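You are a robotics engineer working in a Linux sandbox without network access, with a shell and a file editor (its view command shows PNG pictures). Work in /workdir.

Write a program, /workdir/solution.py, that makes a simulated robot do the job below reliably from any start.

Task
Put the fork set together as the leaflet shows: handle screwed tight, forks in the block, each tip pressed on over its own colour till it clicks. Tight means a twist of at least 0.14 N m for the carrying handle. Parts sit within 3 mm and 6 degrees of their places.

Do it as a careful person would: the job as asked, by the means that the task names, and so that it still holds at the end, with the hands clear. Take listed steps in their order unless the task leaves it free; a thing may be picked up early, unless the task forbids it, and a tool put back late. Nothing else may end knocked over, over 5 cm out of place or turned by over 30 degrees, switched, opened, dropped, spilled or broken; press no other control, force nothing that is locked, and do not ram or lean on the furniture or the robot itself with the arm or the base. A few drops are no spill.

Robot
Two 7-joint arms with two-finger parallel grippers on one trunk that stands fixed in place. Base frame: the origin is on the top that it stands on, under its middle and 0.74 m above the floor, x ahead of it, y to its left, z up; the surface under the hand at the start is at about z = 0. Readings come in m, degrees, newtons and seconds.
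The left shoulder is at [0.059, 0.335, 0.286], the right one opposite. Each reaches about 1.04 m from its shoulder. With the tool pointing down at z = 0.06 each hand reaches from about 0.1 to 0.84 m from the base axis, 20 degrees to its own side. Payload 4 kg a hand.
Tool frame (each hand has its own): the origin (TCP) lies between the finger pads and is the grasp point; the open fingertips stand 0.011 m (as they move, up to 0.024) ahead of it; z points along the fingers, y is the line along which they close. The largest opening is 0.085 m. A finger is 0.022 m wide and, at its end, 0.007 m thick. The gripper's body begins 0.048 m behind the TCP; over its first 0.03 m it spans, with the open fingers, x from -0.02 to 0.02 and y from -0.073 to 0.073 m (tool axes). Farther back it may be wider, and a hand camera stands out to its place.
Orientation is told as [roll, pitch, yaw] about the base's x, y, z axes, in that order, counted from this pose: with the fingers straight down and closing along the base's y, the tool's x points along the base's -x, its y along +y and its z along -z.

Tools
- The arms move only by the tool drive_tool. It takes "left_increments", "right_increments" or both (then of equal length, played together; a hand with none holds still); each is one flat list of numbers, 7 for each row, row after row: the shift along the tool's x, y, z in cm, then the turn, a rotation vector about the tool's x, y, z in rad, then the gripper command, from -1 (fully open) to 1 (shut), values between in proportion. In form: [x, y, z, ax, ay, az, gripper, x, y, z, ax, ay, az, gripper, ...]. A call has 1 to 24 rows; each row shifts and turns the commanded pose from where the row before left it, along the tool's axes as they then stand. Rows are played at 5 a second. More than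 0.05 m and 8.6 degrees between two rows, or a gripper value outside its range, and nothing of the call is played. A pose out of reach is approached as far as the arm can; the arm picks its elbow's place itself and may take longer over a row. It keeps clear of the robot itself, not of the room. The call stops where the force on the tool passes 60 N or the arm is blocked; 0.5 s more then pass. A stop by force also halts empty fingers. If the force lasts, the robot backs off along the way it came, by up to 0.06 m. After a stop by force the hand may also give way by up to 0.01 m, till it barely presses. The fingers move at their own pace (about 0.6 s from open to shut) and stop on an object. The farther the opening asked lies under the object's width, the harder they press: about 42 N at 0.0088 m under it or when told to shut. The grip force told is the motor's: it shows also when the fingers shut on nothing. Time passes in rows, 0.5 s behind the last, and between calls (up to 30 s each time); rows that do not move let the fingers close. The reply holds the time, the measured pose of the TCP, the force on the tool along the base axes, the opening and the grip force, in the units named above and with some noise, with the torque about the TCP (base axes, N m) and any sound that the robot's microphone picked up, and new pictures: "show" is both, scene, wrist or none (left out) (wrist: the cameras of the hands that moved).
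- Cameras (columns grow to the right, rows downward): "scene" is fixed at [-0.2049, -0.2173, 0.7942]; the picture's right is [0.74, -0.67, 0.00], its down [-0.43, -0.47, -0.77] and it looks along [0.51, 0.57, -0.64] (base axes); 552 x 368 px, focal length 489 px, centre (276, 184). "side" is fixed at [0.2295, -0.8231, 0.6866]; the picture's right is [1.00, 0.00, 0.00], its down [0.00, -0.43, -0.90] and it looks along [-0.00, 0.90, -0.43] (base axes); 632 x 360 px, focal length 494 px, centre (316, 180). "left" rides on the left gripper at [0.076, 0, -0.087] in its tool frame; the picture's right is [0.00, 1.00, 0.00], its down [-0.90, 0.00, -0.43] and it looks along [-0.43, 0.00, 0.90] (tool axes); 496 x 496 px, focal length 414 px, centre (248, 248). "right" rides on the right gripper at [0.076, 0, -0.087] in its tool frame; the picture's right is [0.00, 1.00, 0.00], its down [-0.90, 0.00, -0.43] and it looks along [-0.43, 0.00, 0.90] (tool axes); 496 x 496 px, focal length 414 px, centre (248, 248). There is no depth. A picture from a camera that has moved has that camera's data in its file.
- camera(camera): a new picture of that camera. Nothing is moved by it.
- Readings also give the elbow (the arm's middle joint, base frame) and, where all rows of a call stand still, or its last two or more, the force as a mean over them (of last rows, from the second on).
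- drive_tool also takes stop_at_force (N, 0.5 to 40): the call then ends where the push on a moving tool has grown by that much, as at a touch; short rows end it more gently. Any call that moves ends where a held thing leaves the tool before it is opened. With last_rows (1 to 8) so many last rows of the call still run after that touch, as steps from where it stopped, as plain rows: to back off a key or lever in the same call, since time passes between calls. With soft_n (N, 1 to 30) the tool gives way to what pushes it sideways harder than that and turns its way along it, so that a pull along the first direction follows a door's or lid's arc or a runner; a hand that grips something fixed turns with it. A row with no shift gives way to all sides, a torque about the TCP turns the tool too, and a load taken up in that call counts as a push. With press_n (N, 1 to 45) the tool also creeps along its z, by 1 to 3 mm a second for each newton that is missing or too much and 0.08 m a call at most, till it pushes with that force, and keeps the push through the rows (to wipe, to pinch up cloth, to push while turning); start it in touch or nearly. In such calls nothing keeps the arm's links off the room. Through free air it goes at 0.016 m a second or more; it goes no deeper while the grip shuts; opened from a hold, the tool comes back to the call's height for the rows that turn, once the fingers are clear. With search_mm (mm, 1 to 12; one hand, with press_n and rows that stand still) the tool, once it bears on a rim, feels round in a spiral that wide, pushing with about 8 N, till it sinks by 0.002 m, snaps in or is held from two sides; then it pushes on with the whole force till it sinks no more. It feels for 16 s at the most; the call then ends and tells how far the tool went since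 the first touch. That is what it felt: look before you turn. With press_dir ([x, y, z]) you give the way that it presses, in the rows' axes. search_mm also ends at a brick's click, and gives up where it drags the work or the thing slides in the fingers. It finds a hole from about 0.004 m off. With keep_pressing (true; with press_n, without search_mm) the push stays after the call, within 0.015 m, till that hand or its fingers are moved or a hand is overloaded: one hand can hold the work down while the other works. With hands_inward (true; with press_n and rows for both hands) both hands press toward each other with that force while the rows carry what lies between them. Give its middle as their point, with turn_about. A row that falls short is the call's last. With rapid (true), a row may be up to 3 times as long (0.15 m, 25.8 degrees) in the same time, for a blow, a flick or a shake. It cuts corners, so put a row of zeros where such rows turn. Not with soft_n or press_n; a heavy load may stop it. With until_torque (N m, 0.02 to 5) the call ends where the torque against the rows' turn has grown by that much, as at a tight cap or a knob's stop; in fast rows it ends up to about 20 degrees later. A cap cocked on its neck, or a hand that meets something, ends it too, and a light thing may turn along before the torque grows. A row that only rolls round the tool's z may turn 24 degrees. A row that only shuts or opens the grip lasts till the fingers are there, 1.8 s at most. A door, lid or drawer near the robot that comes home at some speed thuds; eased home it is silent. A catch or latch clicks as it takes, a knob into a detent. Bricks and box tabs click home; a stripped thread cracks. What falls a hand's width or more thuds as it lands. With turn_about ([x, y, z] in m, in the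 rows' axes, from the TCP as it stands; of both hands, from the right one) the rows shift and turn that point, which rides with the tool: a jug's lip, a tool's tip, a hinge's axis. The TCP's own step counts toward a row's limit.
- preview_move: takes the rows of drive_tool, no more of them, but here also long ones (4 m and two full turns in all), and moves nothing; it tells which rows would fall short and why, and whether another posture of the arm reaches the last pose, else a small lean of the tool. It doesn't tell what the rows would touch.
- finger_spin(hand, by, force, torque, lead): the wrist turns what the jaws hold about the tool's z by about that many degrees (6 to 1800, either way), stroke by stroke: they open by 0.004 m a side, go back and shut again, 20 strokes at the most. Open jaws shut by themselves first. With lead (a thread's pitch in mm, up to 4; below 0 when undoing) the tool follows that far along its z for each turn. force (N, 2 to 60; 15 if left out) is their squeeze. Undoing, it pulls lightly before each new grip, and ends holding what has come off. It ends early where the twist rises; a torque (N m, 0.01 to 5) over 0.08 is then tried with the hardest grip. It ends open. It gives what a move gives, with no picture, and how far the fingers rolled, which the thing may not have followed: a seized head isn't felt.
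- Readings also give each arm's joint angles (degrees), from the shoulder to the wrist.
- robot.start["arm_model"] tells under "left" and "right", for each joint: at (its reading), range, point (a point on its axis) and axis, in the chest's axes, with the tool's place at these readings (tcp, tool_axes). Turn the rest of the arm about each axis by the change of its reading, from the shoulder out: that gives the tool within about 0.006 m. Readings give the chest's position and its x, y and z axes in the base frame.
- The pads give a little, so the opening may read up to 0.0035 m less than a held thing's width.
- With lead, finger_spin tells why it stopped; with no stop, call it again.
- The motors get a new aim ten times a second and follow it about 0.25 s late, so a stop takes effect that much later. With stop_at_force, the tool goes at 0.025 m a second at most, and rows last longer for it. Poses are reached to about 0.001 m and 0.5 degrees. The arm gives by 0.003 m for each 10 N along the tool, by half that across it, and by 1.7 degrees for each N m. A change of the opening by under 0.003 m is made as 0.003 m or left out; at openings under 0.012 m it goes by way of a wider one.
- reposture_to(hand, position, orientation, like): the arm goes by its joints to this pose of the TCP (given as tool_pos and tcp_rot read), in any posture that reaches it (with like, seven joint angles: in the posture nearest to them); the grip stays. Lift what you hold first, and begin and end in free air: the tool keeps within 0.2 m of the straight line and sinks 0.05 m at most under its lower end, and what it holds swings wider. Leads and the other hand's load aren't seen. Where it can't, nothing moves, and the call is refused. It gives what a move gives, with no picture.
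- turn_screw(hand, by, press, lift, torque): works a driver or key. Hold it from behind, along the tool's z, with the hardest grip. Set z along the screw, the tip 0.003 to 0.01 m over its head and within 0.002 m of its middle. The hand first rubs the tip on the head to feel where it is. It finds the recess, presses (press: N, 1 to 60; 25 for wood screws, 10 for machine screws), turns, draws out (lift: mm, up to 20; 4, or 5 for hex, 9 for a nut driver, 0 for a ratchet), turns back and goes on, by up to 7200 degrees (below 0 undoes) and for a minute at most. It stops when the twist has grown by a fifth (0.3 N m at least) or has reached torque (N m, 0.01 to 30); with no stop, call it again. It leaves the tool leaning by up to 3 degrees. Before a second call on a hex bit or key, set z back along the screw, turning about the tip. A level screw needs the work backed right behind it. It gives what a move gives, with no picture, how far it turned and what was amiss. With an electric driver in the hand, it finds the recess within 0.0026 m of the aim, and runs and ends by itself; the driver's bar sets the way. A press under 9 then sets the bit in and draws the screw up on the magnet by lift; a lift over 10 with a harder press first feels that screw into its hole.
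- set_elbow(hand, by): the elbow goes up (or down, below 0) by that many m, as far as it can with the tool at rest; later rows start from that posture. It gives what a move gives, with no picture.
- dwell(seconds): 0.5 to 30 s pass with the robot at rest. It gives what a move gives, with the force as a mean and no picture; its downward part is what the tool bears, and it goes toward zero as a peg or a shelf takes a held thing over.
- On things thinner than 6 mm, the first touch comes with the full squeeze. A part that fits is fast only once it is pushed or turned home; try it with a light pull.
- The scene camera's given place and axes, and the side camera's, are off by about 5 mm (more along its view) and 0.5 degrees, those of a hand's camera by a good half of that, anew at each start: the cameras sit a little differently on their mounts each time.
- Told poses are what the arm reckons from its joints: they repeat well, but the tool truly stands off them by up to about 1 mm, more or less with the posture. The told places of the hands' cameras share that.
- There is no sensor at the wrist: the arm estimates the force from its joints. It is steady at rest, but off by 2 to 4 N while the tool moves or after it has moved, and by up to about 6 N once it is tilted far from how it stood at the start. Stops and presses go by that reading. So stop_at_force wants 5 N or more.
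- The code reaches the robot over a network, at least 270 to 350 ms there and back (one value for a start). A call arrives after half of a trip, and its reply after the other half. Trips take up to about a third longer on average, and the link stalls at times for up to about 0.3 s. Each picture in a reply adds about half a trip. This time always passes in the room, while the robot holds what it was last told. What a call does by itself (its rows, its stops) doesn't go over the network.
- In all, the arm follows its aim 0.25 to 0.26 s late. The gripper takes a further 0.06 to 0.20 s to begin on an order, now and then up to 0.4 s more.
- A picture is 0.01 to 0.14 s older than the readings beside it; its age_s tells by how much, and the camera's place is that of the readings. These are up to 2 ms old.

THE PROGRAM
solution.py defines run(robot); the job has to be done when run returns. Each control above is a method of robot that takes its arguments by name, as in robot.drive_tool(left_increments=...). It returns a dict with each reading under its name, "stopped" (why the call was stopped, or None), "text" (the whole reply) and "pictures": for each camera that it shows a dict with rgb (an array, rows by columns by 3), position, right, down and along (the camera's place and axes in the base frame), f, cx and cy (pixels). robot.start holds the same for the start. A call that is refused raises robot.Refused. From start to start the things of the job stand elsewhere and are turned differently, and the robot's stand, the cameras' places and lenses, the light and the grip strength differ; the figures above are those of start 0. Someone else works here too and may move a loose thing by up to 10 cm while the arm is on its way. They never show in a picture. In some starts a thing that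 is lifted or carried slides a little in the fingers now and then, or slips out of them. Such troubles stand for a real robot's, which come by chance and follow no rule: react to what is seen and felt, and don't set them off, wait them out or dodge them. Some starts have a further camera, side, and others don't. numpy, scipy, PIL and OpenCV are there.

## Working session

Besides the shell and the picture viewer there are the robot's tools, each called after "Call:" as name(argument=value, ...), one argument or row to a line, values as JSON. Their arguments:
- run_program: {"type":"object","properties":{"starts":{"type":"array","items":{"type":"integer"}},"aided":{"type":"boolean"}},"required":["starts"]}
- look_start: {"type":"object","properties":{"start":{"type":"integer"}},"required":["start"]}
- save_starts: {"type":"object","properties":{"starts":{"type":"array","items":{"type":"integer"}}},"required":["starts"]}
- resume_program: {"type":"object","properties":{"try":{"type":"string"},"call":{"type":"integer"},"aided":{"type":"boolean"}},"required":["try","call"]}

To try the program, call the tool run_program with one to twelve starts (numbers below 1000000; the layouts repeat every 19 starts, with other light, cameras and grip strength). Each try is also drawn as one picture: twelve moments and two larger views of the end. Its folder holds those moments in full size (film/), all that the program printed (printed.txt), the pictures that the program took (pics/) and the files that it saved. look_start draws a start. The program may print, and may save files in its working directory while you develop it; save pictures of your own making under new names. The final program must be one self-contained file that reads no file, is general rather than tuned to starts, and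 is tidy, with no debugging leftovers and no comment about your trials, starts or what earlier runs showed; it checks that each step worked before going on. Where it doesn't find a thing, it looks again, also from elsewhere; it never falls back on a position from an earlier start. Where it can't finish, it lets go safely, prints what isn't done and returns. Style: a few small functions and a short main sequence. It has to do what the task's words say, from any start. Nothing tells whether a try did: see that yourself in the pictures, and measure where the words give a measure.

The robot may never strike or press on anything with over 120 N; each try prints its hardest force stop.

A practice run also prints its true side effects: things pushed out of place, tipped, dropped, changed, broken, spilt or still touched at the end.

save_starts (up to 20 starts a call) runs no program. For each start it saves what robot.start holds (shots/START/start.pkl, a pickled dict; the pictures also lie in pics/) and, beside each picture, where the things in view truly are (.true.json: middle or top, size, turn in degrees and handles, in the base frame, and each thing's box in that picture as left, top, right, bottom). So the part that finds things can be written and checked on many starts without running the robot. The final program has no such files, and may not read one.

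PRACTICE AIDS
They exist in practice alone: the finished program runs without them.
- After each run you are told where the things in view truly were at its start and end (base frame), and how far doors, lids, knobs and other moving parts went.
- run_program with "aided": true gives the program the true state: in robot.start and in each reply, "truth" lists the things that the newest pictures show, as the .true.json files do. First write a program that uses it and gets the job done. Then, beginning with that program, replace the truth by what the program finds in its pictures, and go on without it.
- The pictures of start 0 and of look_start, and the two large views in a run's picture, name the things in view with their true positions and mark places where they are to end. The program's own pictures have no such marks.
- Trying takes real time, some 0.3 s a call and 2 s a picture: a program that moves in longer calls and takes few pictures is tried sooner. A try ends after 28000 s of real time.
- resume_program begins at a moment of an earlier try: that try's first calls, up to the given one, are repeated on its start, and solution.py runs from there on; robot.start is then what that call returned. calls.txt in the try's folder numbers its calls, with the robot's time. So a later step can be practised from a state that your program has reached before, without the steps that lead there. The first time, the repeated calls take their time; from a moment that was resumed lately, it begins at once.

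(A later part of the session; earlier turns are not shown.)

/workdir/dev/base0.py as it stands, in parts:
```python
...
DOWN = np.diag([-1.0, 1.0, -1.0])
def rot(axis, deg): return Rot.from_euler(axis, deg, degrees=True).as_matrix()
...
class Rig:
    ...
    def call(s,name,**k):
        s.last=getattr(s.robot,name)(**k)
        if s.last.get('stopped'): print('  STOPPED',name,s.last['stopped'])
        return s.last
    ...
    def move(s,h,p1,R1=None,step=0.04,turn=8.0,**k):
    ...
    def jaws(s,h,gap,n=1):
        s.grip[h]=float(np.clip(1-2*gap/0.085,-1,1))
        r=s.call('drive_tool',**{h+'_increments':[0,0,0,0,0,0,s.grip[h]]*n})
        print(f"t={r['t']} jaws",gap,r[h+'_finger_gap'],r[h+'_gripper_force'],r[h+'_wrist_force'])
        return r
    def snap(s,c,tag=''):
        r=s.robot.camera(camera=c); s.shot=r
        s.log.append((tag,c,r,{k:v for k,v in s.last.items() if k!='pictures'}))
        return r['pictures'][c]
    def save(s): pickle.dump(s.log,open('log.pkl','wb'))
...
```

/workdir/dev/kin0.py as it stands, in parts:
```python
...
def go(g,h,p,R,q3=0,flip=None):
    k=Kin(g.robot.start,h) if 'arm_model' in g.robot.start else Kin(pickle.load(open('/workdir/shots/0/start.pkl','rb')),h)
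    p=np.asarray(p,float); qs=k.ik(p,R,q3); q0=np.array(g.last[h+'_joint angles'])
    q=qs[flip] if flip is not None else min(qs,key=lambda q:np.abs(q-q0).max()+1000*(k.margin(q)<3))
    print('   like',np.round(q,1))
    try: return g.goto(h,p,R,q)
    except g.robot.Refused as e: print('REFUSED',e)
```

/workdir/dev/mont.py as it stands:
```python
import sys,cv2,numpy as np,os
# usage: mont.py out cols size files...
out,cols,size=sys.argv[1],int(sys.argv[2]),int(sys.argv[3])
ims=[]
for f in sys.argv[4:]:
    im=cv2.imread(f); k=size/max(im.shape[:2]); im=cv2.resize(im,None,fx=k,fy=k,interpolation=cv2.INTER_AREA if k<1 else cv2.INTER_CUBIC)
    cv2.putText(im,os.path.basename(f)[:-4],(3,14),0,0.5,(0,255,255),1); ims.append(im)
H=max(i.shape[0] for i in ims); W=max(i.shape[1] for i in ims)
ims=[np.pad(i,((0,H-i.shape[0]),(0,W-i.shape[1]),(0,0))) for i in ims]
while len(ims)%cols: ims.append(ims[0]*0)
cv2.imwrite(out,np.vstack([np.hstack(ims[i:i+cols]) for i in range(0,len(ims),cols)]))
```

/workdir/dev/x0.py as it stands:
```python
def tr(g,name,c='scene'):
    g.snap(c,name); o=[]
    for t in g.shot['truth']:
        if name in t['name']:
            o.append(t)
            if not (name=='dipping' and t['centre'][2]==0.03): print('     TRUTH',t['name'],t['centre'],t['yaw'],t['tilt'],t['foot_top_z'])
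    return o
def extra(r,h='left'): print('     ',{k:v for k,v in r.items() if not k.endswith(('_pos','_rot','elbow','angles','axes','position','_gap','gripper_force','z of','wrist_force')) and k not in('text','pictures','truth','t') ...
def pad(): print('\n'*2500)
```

View /workdir/view/a.jpg

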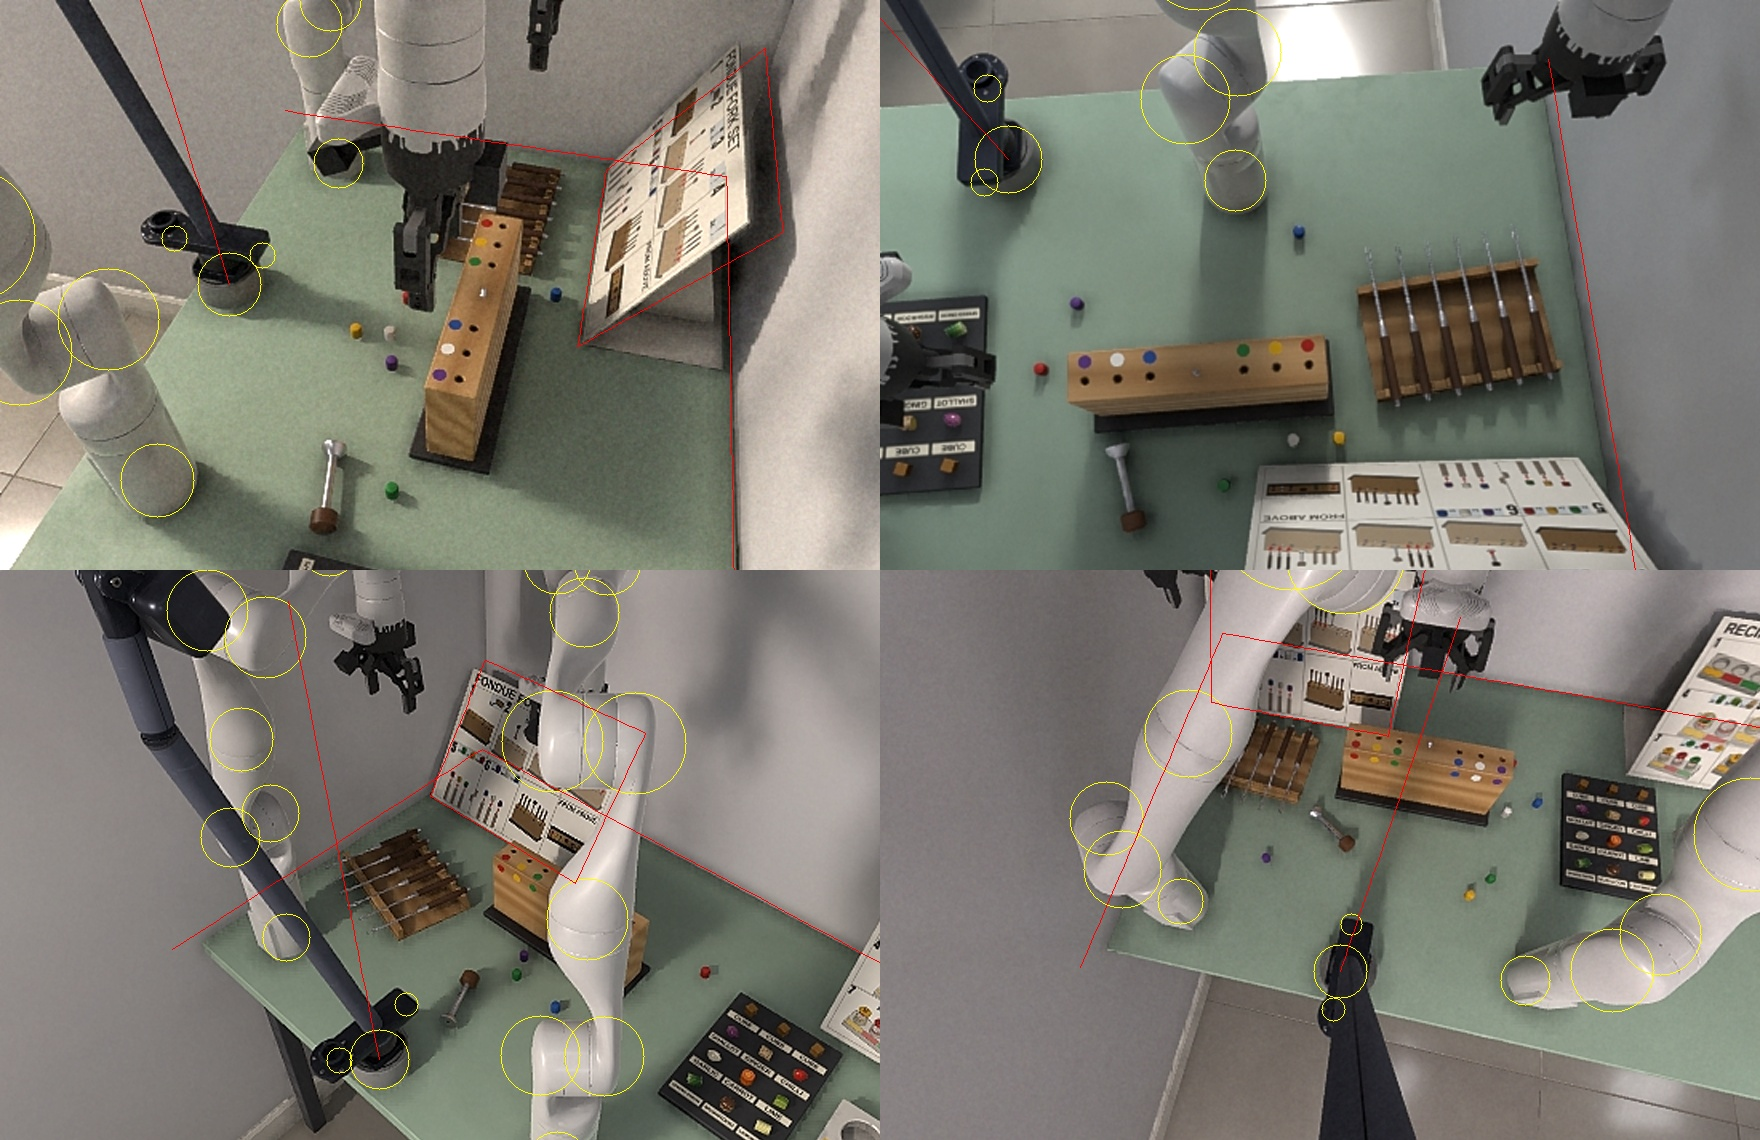

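```bash
cd /workdir
cat > dev/e5.py <<'E'
def run(robot):
    g=Rig(robot); h='left'; o='right'
    g.grip[h]=-0.2
    R=rot('z',180)@DOWN
    p=np.array([0.254,0.057,0.027])
    go(g,h,p+[0,0.1,0.33],R); g.jaws(h,0.035); g.move(h,p+[0,0,0.25],R); g.move(h,p+[0,0,0.04],R); g.snap(h,'tip pre'); g.move(h,p,R,step=0.01); g.jaws(h,0); g.snap(h,'tip held')
    g.move(h,p+[0,0,0.3],R)
    g.move(h,[0.38,0.05,0.33],rot('x',-60)@R); g.jaws(h,0); g.snap(o,'under')
    p2=np.array([0.406,0.066,0.243+0.027])
    g.move(h,p2+[0,0,0.06],R); g.jaws(h,0); g.snap(h,'peg 60')
    g.move(h,p2+[-0.02,0,0.01],R); g.jaws(h,0); g.snap(h,'peg off')
    for off in(0.005,0.003,0.002):
        g.move(h,p2+[off,0,0.004],R); tr(g,'green',o)
        r=g.move(h,p2+[off,0,-0.01],R,step=0.001,stop_at_force=5); extra(r); tr(g,'green',o); 
        print([t for t in g.shot['truth'] if t['name']=='dipping fork' and t['tilt']<30])
        if r['left_tool_pos'][2]<p2[2]-0.002: break
    for n in(10,20,30,40):
        r=g.call('drive_tool',left_increments=[0,0,0,0,0,0,1]*5,press_n=n); extra(r); print(r['left_tool_pos'],r['left_wrist_force'])
        if 'click' in r['text']: break
    tr(g,'green',o); g.snap(h,'pressed')
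    extra(g.jaws(h,0.03)); g.move(h,p2+[0,0,0.05],R); tr(g,'green',h)
    g.move(h,p2+[0,0,0.1],R)
    g.jaws(h,0)
    R=rot('z',-90)@rot('y',60)@DOWN
    go(g,h,[0.42,0.38,0.3],R)
    extra(g.move(h,[0.42,0.47,0.3],R,step=0.004,stop_at_force=5)); g.move(h,[0.42,0.38,0.3],R)
    g.save(); pad()
E
cat dev/base0.py dev/kin0.py dev/x0.py dev/e5.py > solution.py; tail -1 runs/007_start12/calls.txt
```

```text
90 308.8 s drive_tool
```

Call:
resume_program(
  try="007_start12",
  call=92,
  aided=true,
)

```text
refused: call: 1 to 90 in that try
```

```bash
cd /workdir; d=$(ls -d runs/* | tail -1); grep -v -e like -e '^$' -e ' jaws' $d/printed.txt | sed -e 's/ q \[[^]]*\]//' -e 's/the force on the tool changed[^"]*//g' -e "s/'hardest press.*far': 12//" | cut -c1-300; python3 dev/mont.py view/a.jpg 5 360 $(ls $d/pics/*.png)
```

```text
t=197.2 left at [ 0.4052 -0.0647  0.3651] err [-0.6 -0.1  0.1] [-0.  -0.1 -0.1] F [-0.4, 1.4, -3.3] gap 0.0507
t=199.4 goto right at [ 0.3396 -0.1125  0.3509] err [-0.1 -0.2 -0.2] [-0.   0.2  0.2] F [1.0, 0.5, -0.7]
t=205.2 goto left at [0.3961 0.2026 0.3386] err [ 0.1 -0.2 -0.1] [0.4 0.  0.2] F [1.0, -2.5, -0.7]
t=208.8 left at [0.3949 0.2029 0.0888] err [-1.1  0.1  0.1] [-0.1  0.3 -0.2] F [0.0, 0.6, 1.1] gap 0.0296
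t=210.9 left at [0.3954 0.203  0.0384] err [-0.6  0.2 -0.3] [-0.   0.4 -0.2] F [0.2, -0.8, 0.7] gap 0.0296
t=214.8 left at [0.3963 0.2043 0.3385] err [ 0.3  1.5 -0.2] [-0.1  0.1 -0. ] F [0.9, 0.1, 0.8] gap 0.0133
REFUSED it found no way there; nothing moved
  STOPPED drive_tool stopped in row 7 (left hand): the arm was blocked (upper arm on something outside); the commanded pose is now the measured one
t=217.9 left at [0.3993 0.1308 0.3431] err [ -6.7 132.1 -10.4] [38.5 53.4 53.5] F [-0.3, 0.0, -1.9] gap 0.0133
  STOPPED drive_tool stopped in row 1 (left hand): the arm was blocked (upper arm on something outside); the commanded pose is now the measured one
t=218.9 left at [0.3989 0.1296 0.3441] err [ -7.1 130.9   5.6] [38.5 53.  53.3] F [0.1, -1.2, -1.1] gap 0.0133
     TRUTH dipping fork [0.338, 0.133, 0.303] -109.0 63 [0.245, 0.362]
  STOPPED drive_tool stopped in row 2 (left hand): the arm was blocked (upper arm on something outside); the commanded pose is now the measured one
t=221.1 left at [0.3986 0.1281 0.3444] err [ -7.4 129.4  30.9] [38.4 52.6 53.1] F [-0.5, -0.2, -1.2] gap 0.0133
      {'stopped': 'stopped in row 2 (left hand): the arm was blocked (upper arm on something outside); the commanded pose is now the measured one', 'left_torque': [-0.16, -0.01, 0.09], 'the left upper arm leant on something, up to 39 N': '', 'hardest press of base, trunk or arm so far': '44 N', 'sto
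     TRUTH dipping fork [0.338, 0.132, 0.304] -109.0 63 [0.245, 0.362]
  STOPPED drive_tool stopped in row 3 (left hand): the arm was blocked (upper arm on something outside); the commanded pose is now the measured one
      {'stopped': 'stopped in row 3 (left hand): the arm was blocked (upper arm on something outside); the commanded pose is now the measured one', 'left_mean force': [0.72, -1.39, -1.36], 'left_torque': [0.07, 0.18, 0.02], 'the left upper arm leant on something, up to 64 N': '', 'hardest press of b
[0.3819, 0.1258, 0.3361]
     TRUTH dipping fork [0.322, 0.13, 0.296] -110.0 63 [0.237, 0.354]
  STOPPED drive_tool stopped in row 1 (left hand): the arm was blocked (upper arm on something outside); the commanded pose is now the measured one
t=225.7 left at [0.3818 0.1252 0.337 ] err [-24.2 126.5 103.5] [38.9 52.  52.2] F [0.2, -1.1, -1.2] gap 0.0133
  STOPPED drive_tool stopped in row 2 (left hand): the arm was blocked (upper arm on something outside); the commanded pose is now the measured one
t=226.8 left at [0.3808 0.1239 0.3376] err [-25.2 125.2 139.1] [39.  51.5 51.9] F [0.7, -0.9, -1.9] gap 0.0133
      {'stopped': 'stopped in row 2 (left hand): the arm was blocked (upper arm on something outside); the commanded pose is now the measured one', 'left_torque': [-0.2, 0.15, 0.07], 'the left upper arm leant on something, up to 46 N': '', 'hardest press of base, trunk or arm so far': '62 N', 'stops
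      {'stopped': None, 'left_mean force': [0.64, -1.05, -1.89], 'left_torque': [-0.13, 0.15, 0.07], 'the left upper arm leant on something, up to 12 N': '', 'hardest press of base, trunk or arm so far': '62 N', 'stops so far': 6}
  STOPPED drive_tool stopped in row 1 (left hand): the arm was blocked (upper arm on something outside); the commanded pose is now the measured one
t=229.3 left at [0.3806 0.1236 0.3379] err [ -0.3 -43.7 -24.4] [39.  51.1 51.9] F [0.6, -1.6, -2.2] gap 0.0347
     TRUTH dipping fork [0.313, 0.136, 0.007] 109.0 90 [-0.002, 0.015]
  STOPPED drive_tool stopped in row 1 (left hand): the arm was blocked (upper arm on something outside); the commanded pose is now the measured one
t=230.9 left at [0.3805 0.1227 0.3385] err [-1.000e-01 -9.000e-01 -1.194e+02] [39.1 50.9 51.7] F [0.5, -1.3, -3.1] gap 0.0347
  STOPPED reposture_to stopped (left hand): the arm was blocked (upper arm on something outside); the commanded pose is now the measured one
t=232.2 goto left at [0.3798 0.1238 0.3388] err [-3.20e+00 -1.17e+02  1.00e-01] [-20.9 -30.1 -32.3] F [0.0, -0.6, -1.1]
  STOPPED drive_tool stopped in row 3 (left hand): the arm was blocked (upper arm on something outside); the commanded pose is now the measured one
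t=234.7 left at [0.3784 0.1345 0.3158] err [  -4.6 -106.3  227.1] [-18.2 -27.5 -29.1] F [1.1, -1.7, -1.5] gap 0.0296
  STOPPED drive_tool stopped in row 4 (left hand): the arm was blocked (upper arm on something outside); the commanded pose is now the measured one
t=236.1 left at [0.3777 0.1405 0.3035] err [  -5.3 -100.3  264.8] [-16.5 -26.7 -27.7] F [0.5, 0.0, 1.2] gap 0.0296
  STOPPED drive_tool stopped in row 3 (left hand): the arm was blocked (upper arm on something outside); the commanded pose is now the measured one
t=238.9 left at [0.3784 0.1617 0.3162] err [ -4.6 -79.1 -22.5] [-12.4 -22.  -21.9] F [-1.9, -0.5, -1.2] gap 0.0
t=250.0 goto left at [0.4032 0.1355 0.4132] err [-2.8 -4.2 -0.3] [-0.1 -0.1 -0.4] F [1.8, -1.6, -1.6]
t=251.4 left at [0.409  0.044  0.3536] err [3.  4.3 0.1] [0.2 0.3 0.4] F [-1.1, -2.3, -0.8] gap 0.0
t=252.4 left at [0.4063 0.0393 0.3386] err [ 0.3 -0.4  0.1] [-0.2 -0.  -0.1] F [-2.2, -1.5, -1.5] gap 0.0
     TRUTH dipping fork [0.313, 0.136, 0.007] 109.0 90 [-0.002, 0.015]
t=256.3 left at [0.4064 0.0407 0.3138] err [0.4 1.  0.3] [-0.1 -0.1 -0. ] F [-0.3, -1.7, -0.7] gap 0.0
      {'stopped': None, 'left_torque': [-0.1, -0.07, 0.11], }
     TRUTH dipping fork [0.313, 0.136, 0.007] 109.0 90 [-0.002, 0.015]
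t=260.9 left at [0.406  0.0372 0.2334] err [ 0.   0.5 -0.1] [0.1 0.1 0.2] F [-0.9, -1.7, -0.4] gap 0.0
t=264.1 left at [0.406  0.0367 0.1983] err [ 0.   0.  -0.2] [0.1 0.1 0.3] F [-0.8, -2.5, 0.7] gap 0.0
      {'stopped': None, 'left_torque': [0.06, -0.21, 0.25], }
      {'stopped': None, 'left_mean force': [-0.8, -2.52, 0.66], 'left_torque': [0.09, -0.2, 0.24], }
t=266.9 left at [0.4059 0.0803 0.2236] err [-0.2  0.3  0.2] [-0.2 -0.3 -0.2] F [-1.5, -1.9, 0.5] gap 0.0347
     TRUTH dipping fork [0.313, 0.136, 0.007] 109.0 90 [-0.002, 0.015]
t=269.1 left at [0.4058 0.0795 0.3441] err [-0.1 -0.8  0.5] [ 0.3 -0.1  0.1] F [0.0, -4.1, -2.1] gap 0.0347
t=277.3 goto left at [0.3705 0.2798 0.339 ] err [0.5 0.  0.3] [-0.1  0.2 -0. ] F [-0.2, -1.4, -0.3]
t=281.1 left at [0.3706 0.2801 0.0882] err [ 0.6  0.3 -0.5] [ 0.1 -0.1 -0. ] F [0.6, 0.5, 0.1] gap 0.0299
t=282.9 left at [0.37   0.2796 0.039 ] err [-0.  -0.2  0.3] [ 0.1 -0.1 -0. ] F [-0.1, 0.7, 0.7] gap 0.0299
t=286.8 left at [0.3689 0.2806 0.3392] err [-1.1  0.8  0.5] [-0.2 -0.1  0.1] F [0.5, -0.4, -1.5] gap 0.0133
REFUSED it found no way there; nothing moved
t=291.5 left at [0.4127 0.0747 0.3532] err [ 1.7  0.  -0.3] [-0.  -0.2  0.1] F [0.3, 0.1, -2.7] gap 0.0133
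t=292.5 left at [0.4105 0.074  0.3376] err [-0.5 -0.7 -0.9] [-0.   0.6  0.1] F [-1.4, -0.8, -0.7] gap 0.0133
     TRUTH dipping fork [0.41, 0.066, 0.264] -176.0 1 [0.154, 0.375]
     TRUTH dipping fork [0.313, 0.136, 0.007] 109.0 90 [-0.002, 0.015]
t=296.4 left at [0.41   0.0744 0.3143] err [-1.  -0.3  0.8] [-0.1  0.5 -0.2] F [-2.5, -3.2, 2.0] gap 0.0136
      {'stopped': None, 'left_torque': [0.08, 0.4, 0.13], }
     TRUTH dipping fork [0.409, 0.066, 0.241] -175.0 1 [0.13, 0.351]
     TRUTH dipping fork [0.313, 0.136, 0.007] 109.0 90 [-0.002, 0.015]
t=300.9 left at [0.4074 0.0746 0.233 ] err [ 1.4 -0.1 -0.5] [-0.1 -0.2 -0.1] F [-1.3, -4.7, -0.5] gap 0.0133
  STOPPED drive_tool stopped in row 12 (left hand): 
t=304.0 left at [0.4061 0.0752 0.2055] err [0.1 0.5 7. ] [-0.1 -0.4 -0. ] F [-0.3, -1.4, -0.2] gap 0.0133
      {'stopped': "stopped in row 12 (left hand): ", 'left_torque': [-0.15, 0.11, 0.16], , 'stopped in row 12 (left hand)': ""}
      {'stopped': None, 'left_mean force': [-0.19, -1.3, -1.25], 'left_torque': [-0.33, -0.1, 0.29], }
t=306.7 left at [0.407  0.119  0.2303] err [-1.2  0.2 -0.4] [0.2 0.1 0.5] F [-1.6, -1.8, -1.0] gap 0.0347
     TRUTH dipping fork [0.407, 0.066, 0.133] -175.0 0 [0.022, 0.243]
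     TRUTH dipping fork [0.313, 0.136, 0.007] 109.0 90 [-0.002, 0.015]
t=308.8 left at [0.4071 0.119  0.3509] err [0.1 0.  0.6] [-0.  -0.1 -0.3] F [-1.3, -3.8, -1.6] gap 0.0347
```

View /workdir/view/a.jpg

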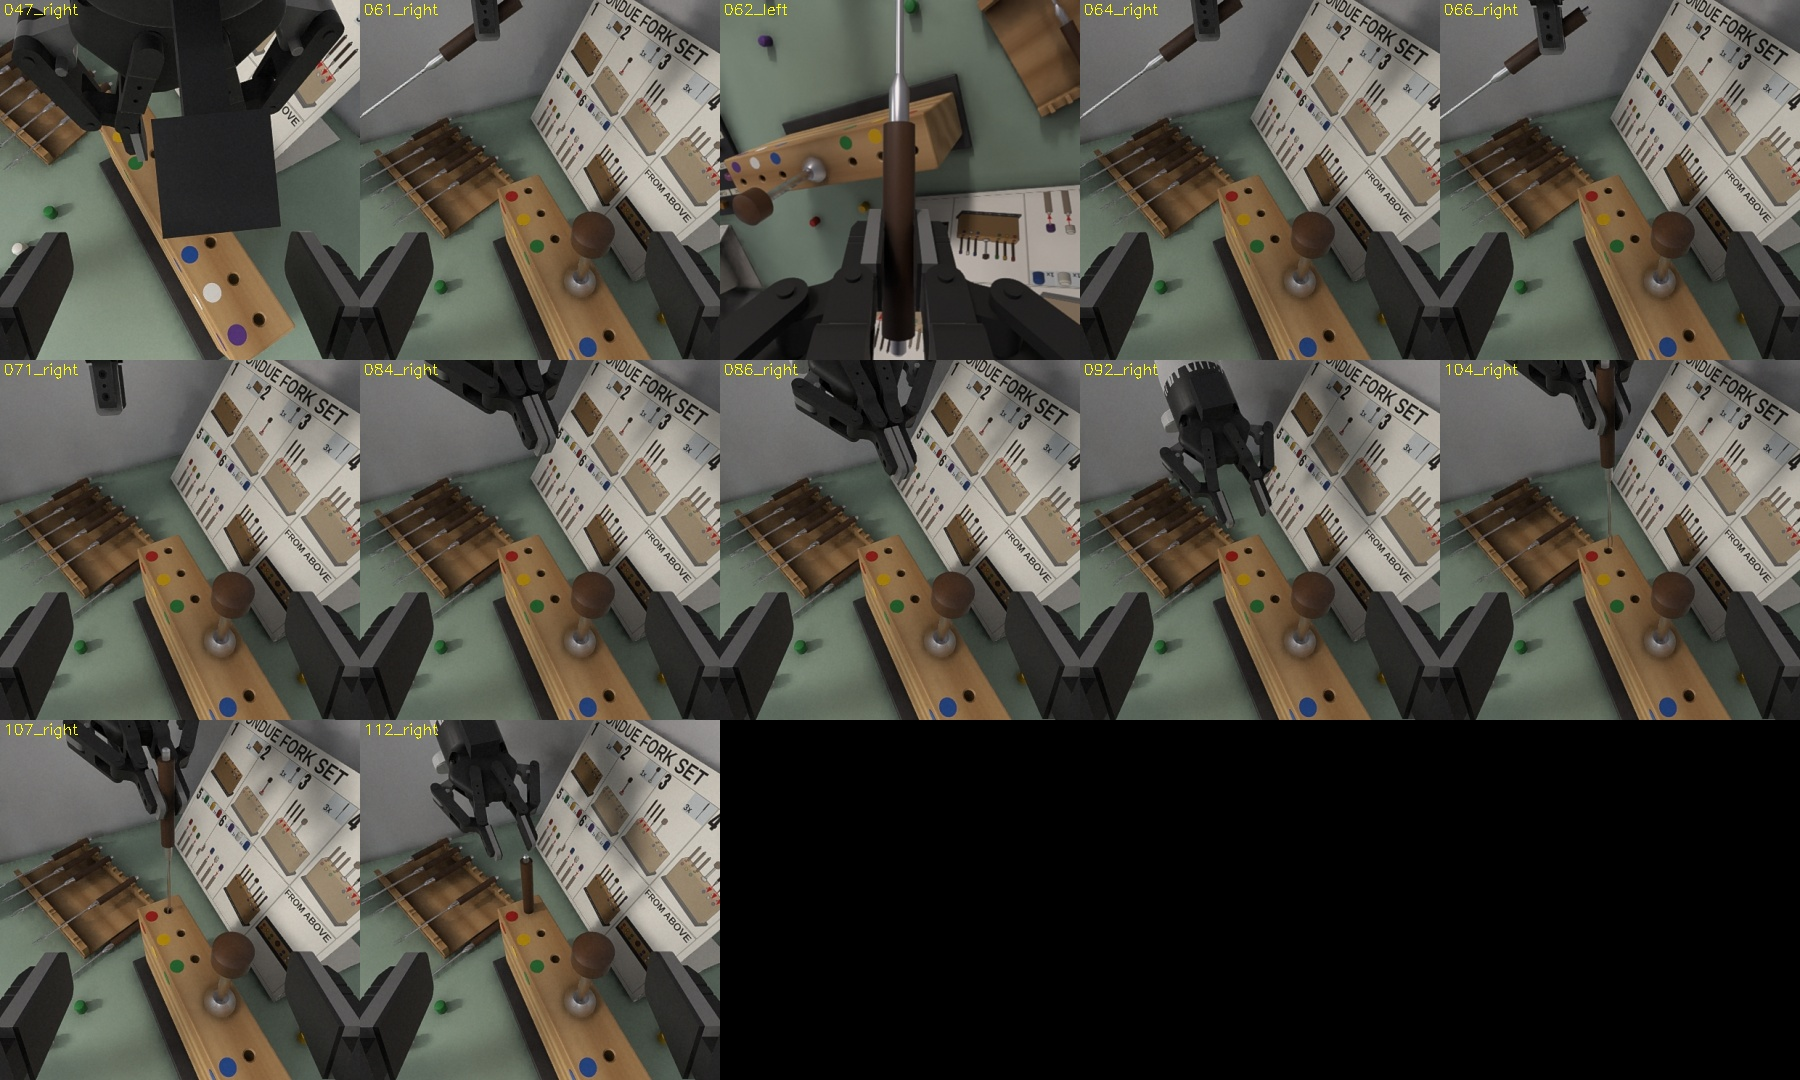

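```bash
cd /workdir; python3 - <<'E'
s=open('dev/e5.py').read()
a=s.index("    g.jaws(h,0)\n    R=rot('z',-90)"); b=s.index("    g.save()")
open('dev/e5.py','w').write(s[:a]+s[b:])
E
cat dev/base0.py dev/kin0.py dev/x0.py dev/e5.py > solution.py
```

```text
(no output)
```

Call:
resume_program(
  try="007_start12",
  call=90,
  aided=true,
)

```text
start 12: the program ran to its end; ended at 368 s after 36 calls; force stops 0; side effects: none; picture: runs/008_start12/film.png
truly, at the start (base frame, m): dipping fork middle [0.261, 0.372, 0.03], turned -71.0 degrees; dipping fork middle [0.274, 0.334, 0.03], turned -71.0 degrees; dipping fork middle [0.287, 0.295, 0.03], turned -71.0 degrees; dipping fork middle [0.301, 0.256, 0.03], turned -71.0 degrees; dipping fork middle [0.314, 0.217, 0.03], turned -71.0 degrees; dipping fork middle [0.327, 0.179, 0.03], turned -71.0 degrees; carrying handle middle [0.269, -0.077, 0.016], turned -121.0 degrees; red fork tip middle [0.549, -0.244, 0.009], turned -17.0 degrees; yellow fork tip middle [0.529, -0.117, 0.009], turned -167.0 degrees; green fork tip middle [0.254, 0.057, 0.009], turned -167.0 degrees; blue fork tip middle [0.158, -0.159, 0.009], turned -149.0 degrees; white fork tip middle [0.199, 0.027, 0.009], turned 15.0 degrees; purple fork tip middle [0.219, -0.191, 0.009], turned -53.0 degrees; fork block middle [0.4, -0.065, 0.081], turned -90.0 degrees; notched rest middle [0.312, 0.282, 0.016], turned -71.0 degrees
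truly, at the end (base frame, m): dipping fork middle [0.26, 0.372, 0.03], turned -71.0 degrees; dipping fork middle [0.274, 0.334, 0.03], turned -71.0 degrees; dipping fork middle [0.287, 0.295, 0.03], turned -71.0 degrees; dipping fork middle [0.407, 0.066, 0.133], turned -172.0 degrees; dipping fork middle [0.314, 0.217, 0.03], turned -71.0 degrees; dipping fork middle [0.293, 0.162, 0.028], turned -48.0 degrees; carrying handle middle [0.406, -0.065, 0.205], turned 90.0 degrees; red fork tip middle [0.549, -0.244, 0.009], turned -17.0 degrees; yellow fork tip middle [0.529, -0.117, 0.009], turned -167.0 degrees; green fork tip middle [0.407, 0.066, 0.244], turned -158.0 degrees; blue fork tip middle [0.158, -0.159, 0.009], turned -149.0 degrees; white fork tip middle [0.199, 0.027, 0.009], turned 15.0 degrees; purple fork tip middle [0.219, -0.191, 0.009], turned -53.0 degrees; fork block middle [0.4, -0.065, 0.081], turned -90.0 degrees; leaflet middle [0.624, 0.15, 0.133], turned -92.0 degrees; notched rest middle [0.312, 0.282, 0.016], turned -71.0 degrees
```

```bash
cd /workdir; d=$(ls -d runs/* | tail -1); grep -v -e like -e '^$' -e ' jaws' $d/printed.txt | sed -e 's/ q \[[^]]*\]//' -e 's/the force on the tool changed[^"]*//g' -e "s/'hardest press.*far': 1.//" | tail -n +8 | cut -c1-250; python3 dev/mont.py view/a.jpg 5 360 $(ls $d/pics/*.png)
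```

```text
t=343.2 left at [0.3851 0.0658 0.2797] err [-0.9 -0.2 -0.3] [-0.1 -0.1 -0. ] F [-0.9, 0.4, -1.9] gap 0.0163
t=345.7 left at [0.412  0.0657 0.2739] err [ 1.  -0.3 -0.1] [0.  0.1 0. ] F [-1.2, 0.8, -1.2] gap 0.0163
     TRUTH green fork tip [0.412, 0.066, 0.256] -167.0 1 [0.246, 0.265]
  STOPPED drive_tool stopped in row 8 (left hand): 
t=348.7 left at [0.4113 0.0658 0.2705] err [ 0.3 -0.2 10.5] [0.  0.3 0. ] F [-0.2, 0.0, -1.9] gap 0.0163
      {'stopped': "stopped in row 8 (left hand): ", 'left_torque': [-0.17, 0.04, 0.14], , 'stopped in row 8 (left hand)': ""}
     TRUTH green fork tip [0.411, 0.066, 0.252] -167.0 1 [0.243, 0.261]
[{'name': 'dipping fork', 'centre': [0.407, 0.066, 0.133], 'size': [0.014, 0.014, 0.221], 'yaw': -174.0, 'tilt': 0, 'foot_top_z': [0.022, 0.243]}]
t=350.2 left at [0.4084 0.0662 0.2745] err [-0.6  0.2  0.5] [ 0.1 -0.3  0.1] F [-0.9, -0.2, -2.4] gap 0.0163
     TRUTH green fork tip [0.408, 0.066, 0.256] -166.0 0 [0.247, 0.265]
  STOPPED drive_tool stopped in row 14 (left hand): 
t=354.2 left at [0.4086 0.0655 0.264 ] err [-0.4 -0.5  4. ] [ 0.1 -0.1  0.1] F [-1.1, 1.9, -0.5] gap 0.0163
      {'stopped': "stopped in row 14 (left hand): ", 'left_torque': [-0.46, -0.12, 0.13], , 'stopped in row 14 (left hand)': ""}
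     TRUTH green fork tip [0.409, 0.066, 0.245] -166.0 0 [0.236, 0.255]
[{'name': 'dipping fork', 'centre': [0.407, 0.066, 0.133], 'size': [0.014, 0.014, 0.221], 'yaw': -173.0, 'tilt': 1, 'foot_top_z': [0.022, 0.243]}]
      {'stopped': None, 'left_mean force': [-2.71, 2.51, 9.03], 'left_torque': [-0.41, -0.08, 0.15], }
[0.4088, 0.0653, 0.2637] [-3.0, 2.7, 10.2]
      {'stopped': None, 'left_mean force': [-3.57, 2.94, 18.37], 'left_torque': [-0.35, -0.08, 0.17], }
[0.4088, 0.0651, 0.2636] [-3.6, 3.1, 20.2]
      {'stopped': None, 'left_mean force': [-4.78, 3.24, 24.07], 'left_torque': [-0.21, -0.1, 0.19], 'heard': 'snap', }
[0.4094, 0.0649, 0.2571] [-4.5, 2.9, 26.5]
      {'stopped': None, 'left_mean force': [-3.57, 2.27, 24.04], 'left_torque': [0.09, -0.13, 0.08], }
[0.4109, 0.0643, 0.2373] [-2.9, 1.5, 24.2]
     TRUTH green fork tip [0.408, 0.065, 0.244] -159.0 1 [0.235, 0.253]
      {'stopped': None, 'left_mean force': [-2.21, 0.35, -2.52], 'left_torque': [-0.14, -0.16, 0.02], }
t=366.3 left at [0.4049 0.0674 0.3054] err [ -1.1   1.4 -14.6] [ 0.4  0.4 -0. ] F [-0.1, 0.3, -2.5] gap 0.0296
     TRUTH green fork tip [0.407, 0.066, 0.244] -158.0 0 [0.235, 0.253]
t=368.0 left at [0.4064 0.0655 0.3697] err [ 0.4 -0.5 -0.3] [ 0.1  0.1 -0. ] F [-0.3, 1.4, -2.9] gap 0.0296
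```

View /workdir/view/a.jpg

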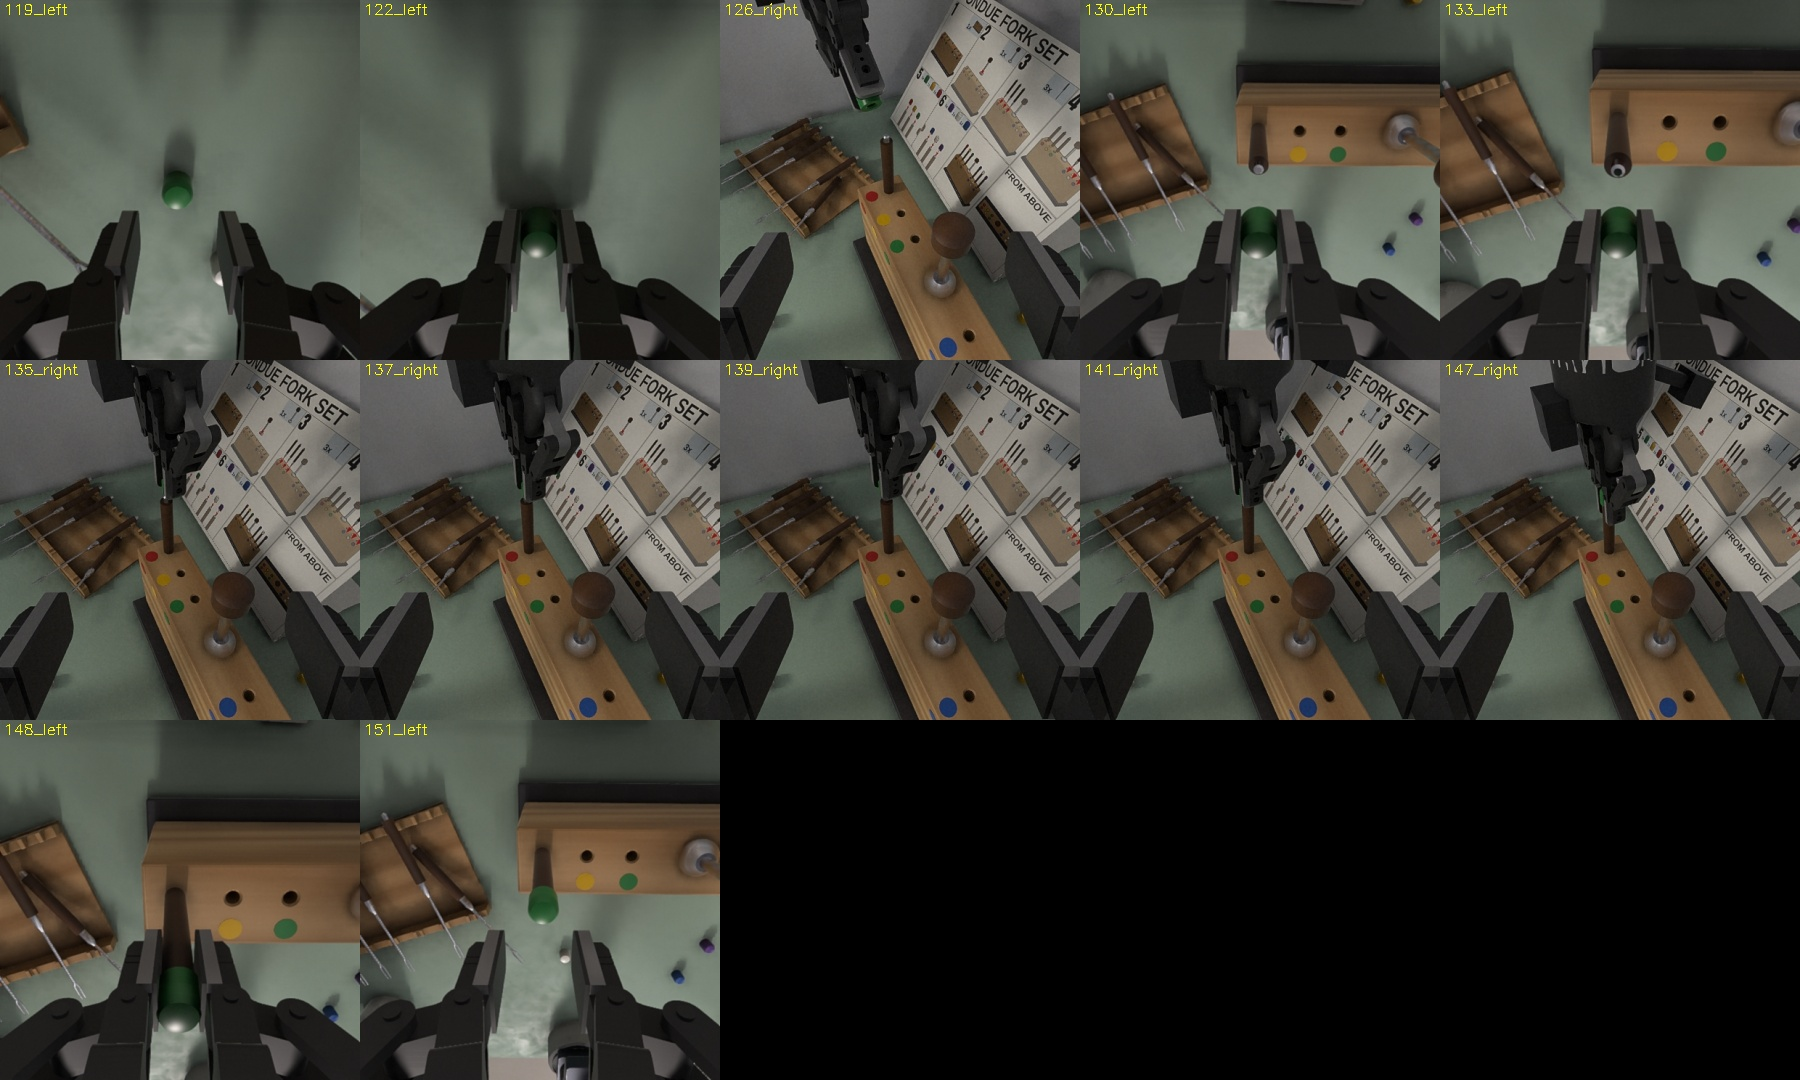

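```bash
cd /workdir
cat > dev/m5.py <<'E'
import json,glob
np.set_printoptions(precision=2,suppress=True,linewidth=170)
def proj(p,X):
    R=np.c_[p['right'],p['down'],p['along']]; v=(np.asarray(X,float)-p['position'])@R; return v[...,:2]/v[...,2:]*p['f']+[p['cx']-.5,p['cy']-.5]
D={}
for s in range(20):
    st=pickle.load(open(f'shots/{s}/start.pkl','rb')); th=[t for f in glob.glob(f'shots/{s}/pics/*.true.json') for t in json.load(open(f))['things']]
    b=[np.array(t['centre']) for t in th if t['name']=='fork block'] or [np.array(t['centre'])+[-.021,.343,0] for t in th if 'shallot' in t['name']] or [np.array([.3,.235,0])]
    b=b[0]*[1,1,0]
    for c in('left','right'):
        p=st['pictures'][c]; im=cv2.blur(p['rgb'].astype(np.float32),(3,3))+4; L=np.log(im); F=np.dstack([L[...,0]-L[...,1],L[...,2]-L[...,1],im.max(2)])
        m=(F[...,0]<-.08)&(F[...,0]>-.5)&(F[...,1]<-.02)&(F[...,1]>-.4)&(F[...,2]>45); tab=np.median(F[m],0)
        D.setdefault('table abs',[]).append(tab); D.setdefault('table spread',[]).append(F[m].std(0))
        pts={'dot '+n:b+[-.016,y,.15] for n,y in zip('rygbwp',(.131,.093,.055,-.055,-.093,-.131))}; pts['top']=b+[-.01,.03,.15];pts['top ']=b+[-.01,-.03,.15]
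        P=list(pts.items())
        for t in json.load(open(f'shots/{s}/pics/000_{c}.true.json'))['things']:
            C=np.array(t['centre']); a=np.radians(t['yaw'])
            if 'tip' in t['name']: P.append((t['name'],C))
            if 'handle' in t['name']: P+= [('knob',C+.043*np.array([np.cos(a),np.sin(a),0])),('shaft',C)]
            if 'dipping' in t['name']: u=np.array([-np.sin(a),np.cos(a),0]); P+=[('grip',C+.06*u),('rack',C+.04*u+.02*np.cross(u,[0,0,1])),('ferrule',C+.01*u)]
        for n,X in P:
            u,v=np.round(proj(p,X)).astype(int)
            if 3<u<492 and 3<v<310: D.setdefault(n.strip(),[]).append(np.r_[F[v,u,:2]-tab[:2],F[v,u,2]])
        for n,(v,u) in (('finger',(400,80)),('finger edge',(360,55))): D.setdefault(n,[]).append(np.r_[F[v,u,:2]-tab[:2],F[v,u,2]])
for n in sorted(D): a=np.array(D[n]); print(f'{n:16s}',len(a),*np.percentile(a,[5,50,95],axis=0).T)
E
cat dev/base0.py dev/m5.py | python3 -
```

```text
blue fork tip    14 [-0.51 -0.42 -0.26] [0.53 0.68 0.72] [ 41.98  96.28 115.86]
dot b            10 [-0.46 -0.42 -0.04] [0.48 0.71 0.72] [ 84.07  96.89 127.83]
dot g            16 [-0.74 -0.68  0.22] [-0.62 -0.54 -0.31] [ 69.5   82.06 104.67]
dot p            17 [0.47 0.58 0.61] [0.25 0.87 0.92] [ 81.67  89.33 120.31]
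dot r            20 [0.51 1.43 1.57] [-0.19  0.03  0.07] [ 94.89 112.94 136.39]
dot w            16 [0.13 0.14 0.17] [0.07 0.08 0.09] [141.25 163.39 186.81]
dot y            21 [0.37 0.38 0.41] [-1.87 -1.61 -0.59] [108.78 143.78 175.  ]
ferrule          118 [0.11 0.15 0.4 ] [-0.24  0.13  0.16] [ 57.78  86.44 124.25]
finger           40 [0.1  0.14 0.18] [0.04 0.08 0.12] [25.72 34.39 46.37]
finger edge      40 [0.1  0.13 0.15] [0.06 0.09 0.12] [ 31.11  90.78 122.83]
green fork tip   12 [-0.76 -0.69 -0.33] [-0.56 -0.53 -0.26] [ 59.13  92.   106.51]
grip             125 [0.36 0.43 0.5 ] [-0.25 -0.13 -0.04] [32.53 45.11 64.07]
knob             8 [0.42 0.46 0.55] [-0.27 -0.17 -0.12] [39.89 70.39 79.49]
purple fork tip  12 [0.5  0.57 0.6 ] [0.74 0.83 0.86] [ 69.72  90.78 110.86]
rack             126 [0.09 0.4  0.45] [-0.35 -0.3  -0.05] [ 48.86  73.56 102.78]
red fork tip     16 [0.86 1.36 1.44] [-0.06  0.05  0.12] [ 48.28  96.89 139.75]
shaft            9 [0.06 0.12 0.18] [0.07 0.12 0.15] [ 65.64  95.11 190.2 ]
table abs        40 [-0.16 -0.11 -0.08] [-0.2  -0.12 -0.07] [ 70.93  91.06 108.62]
table spread     40 [0.01 0.01 0.03] [0.01 0.02 0.04] [ 9.83 17.63 24.98]
top              24 [0.34 0.36 0.41] [-0.27 -0.24 -0.21] [100.53 114.33 139.67]
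white fork tip   10 [0.14 0.15 0.16] [0.07 0.08 0.09] [149.42 164.39 204.7 ]
yellow fork tip  8 [0.34 0.39 0.43] [-1.57 -1.24 -0.56] [ 96.42 114.22 147.71]
```

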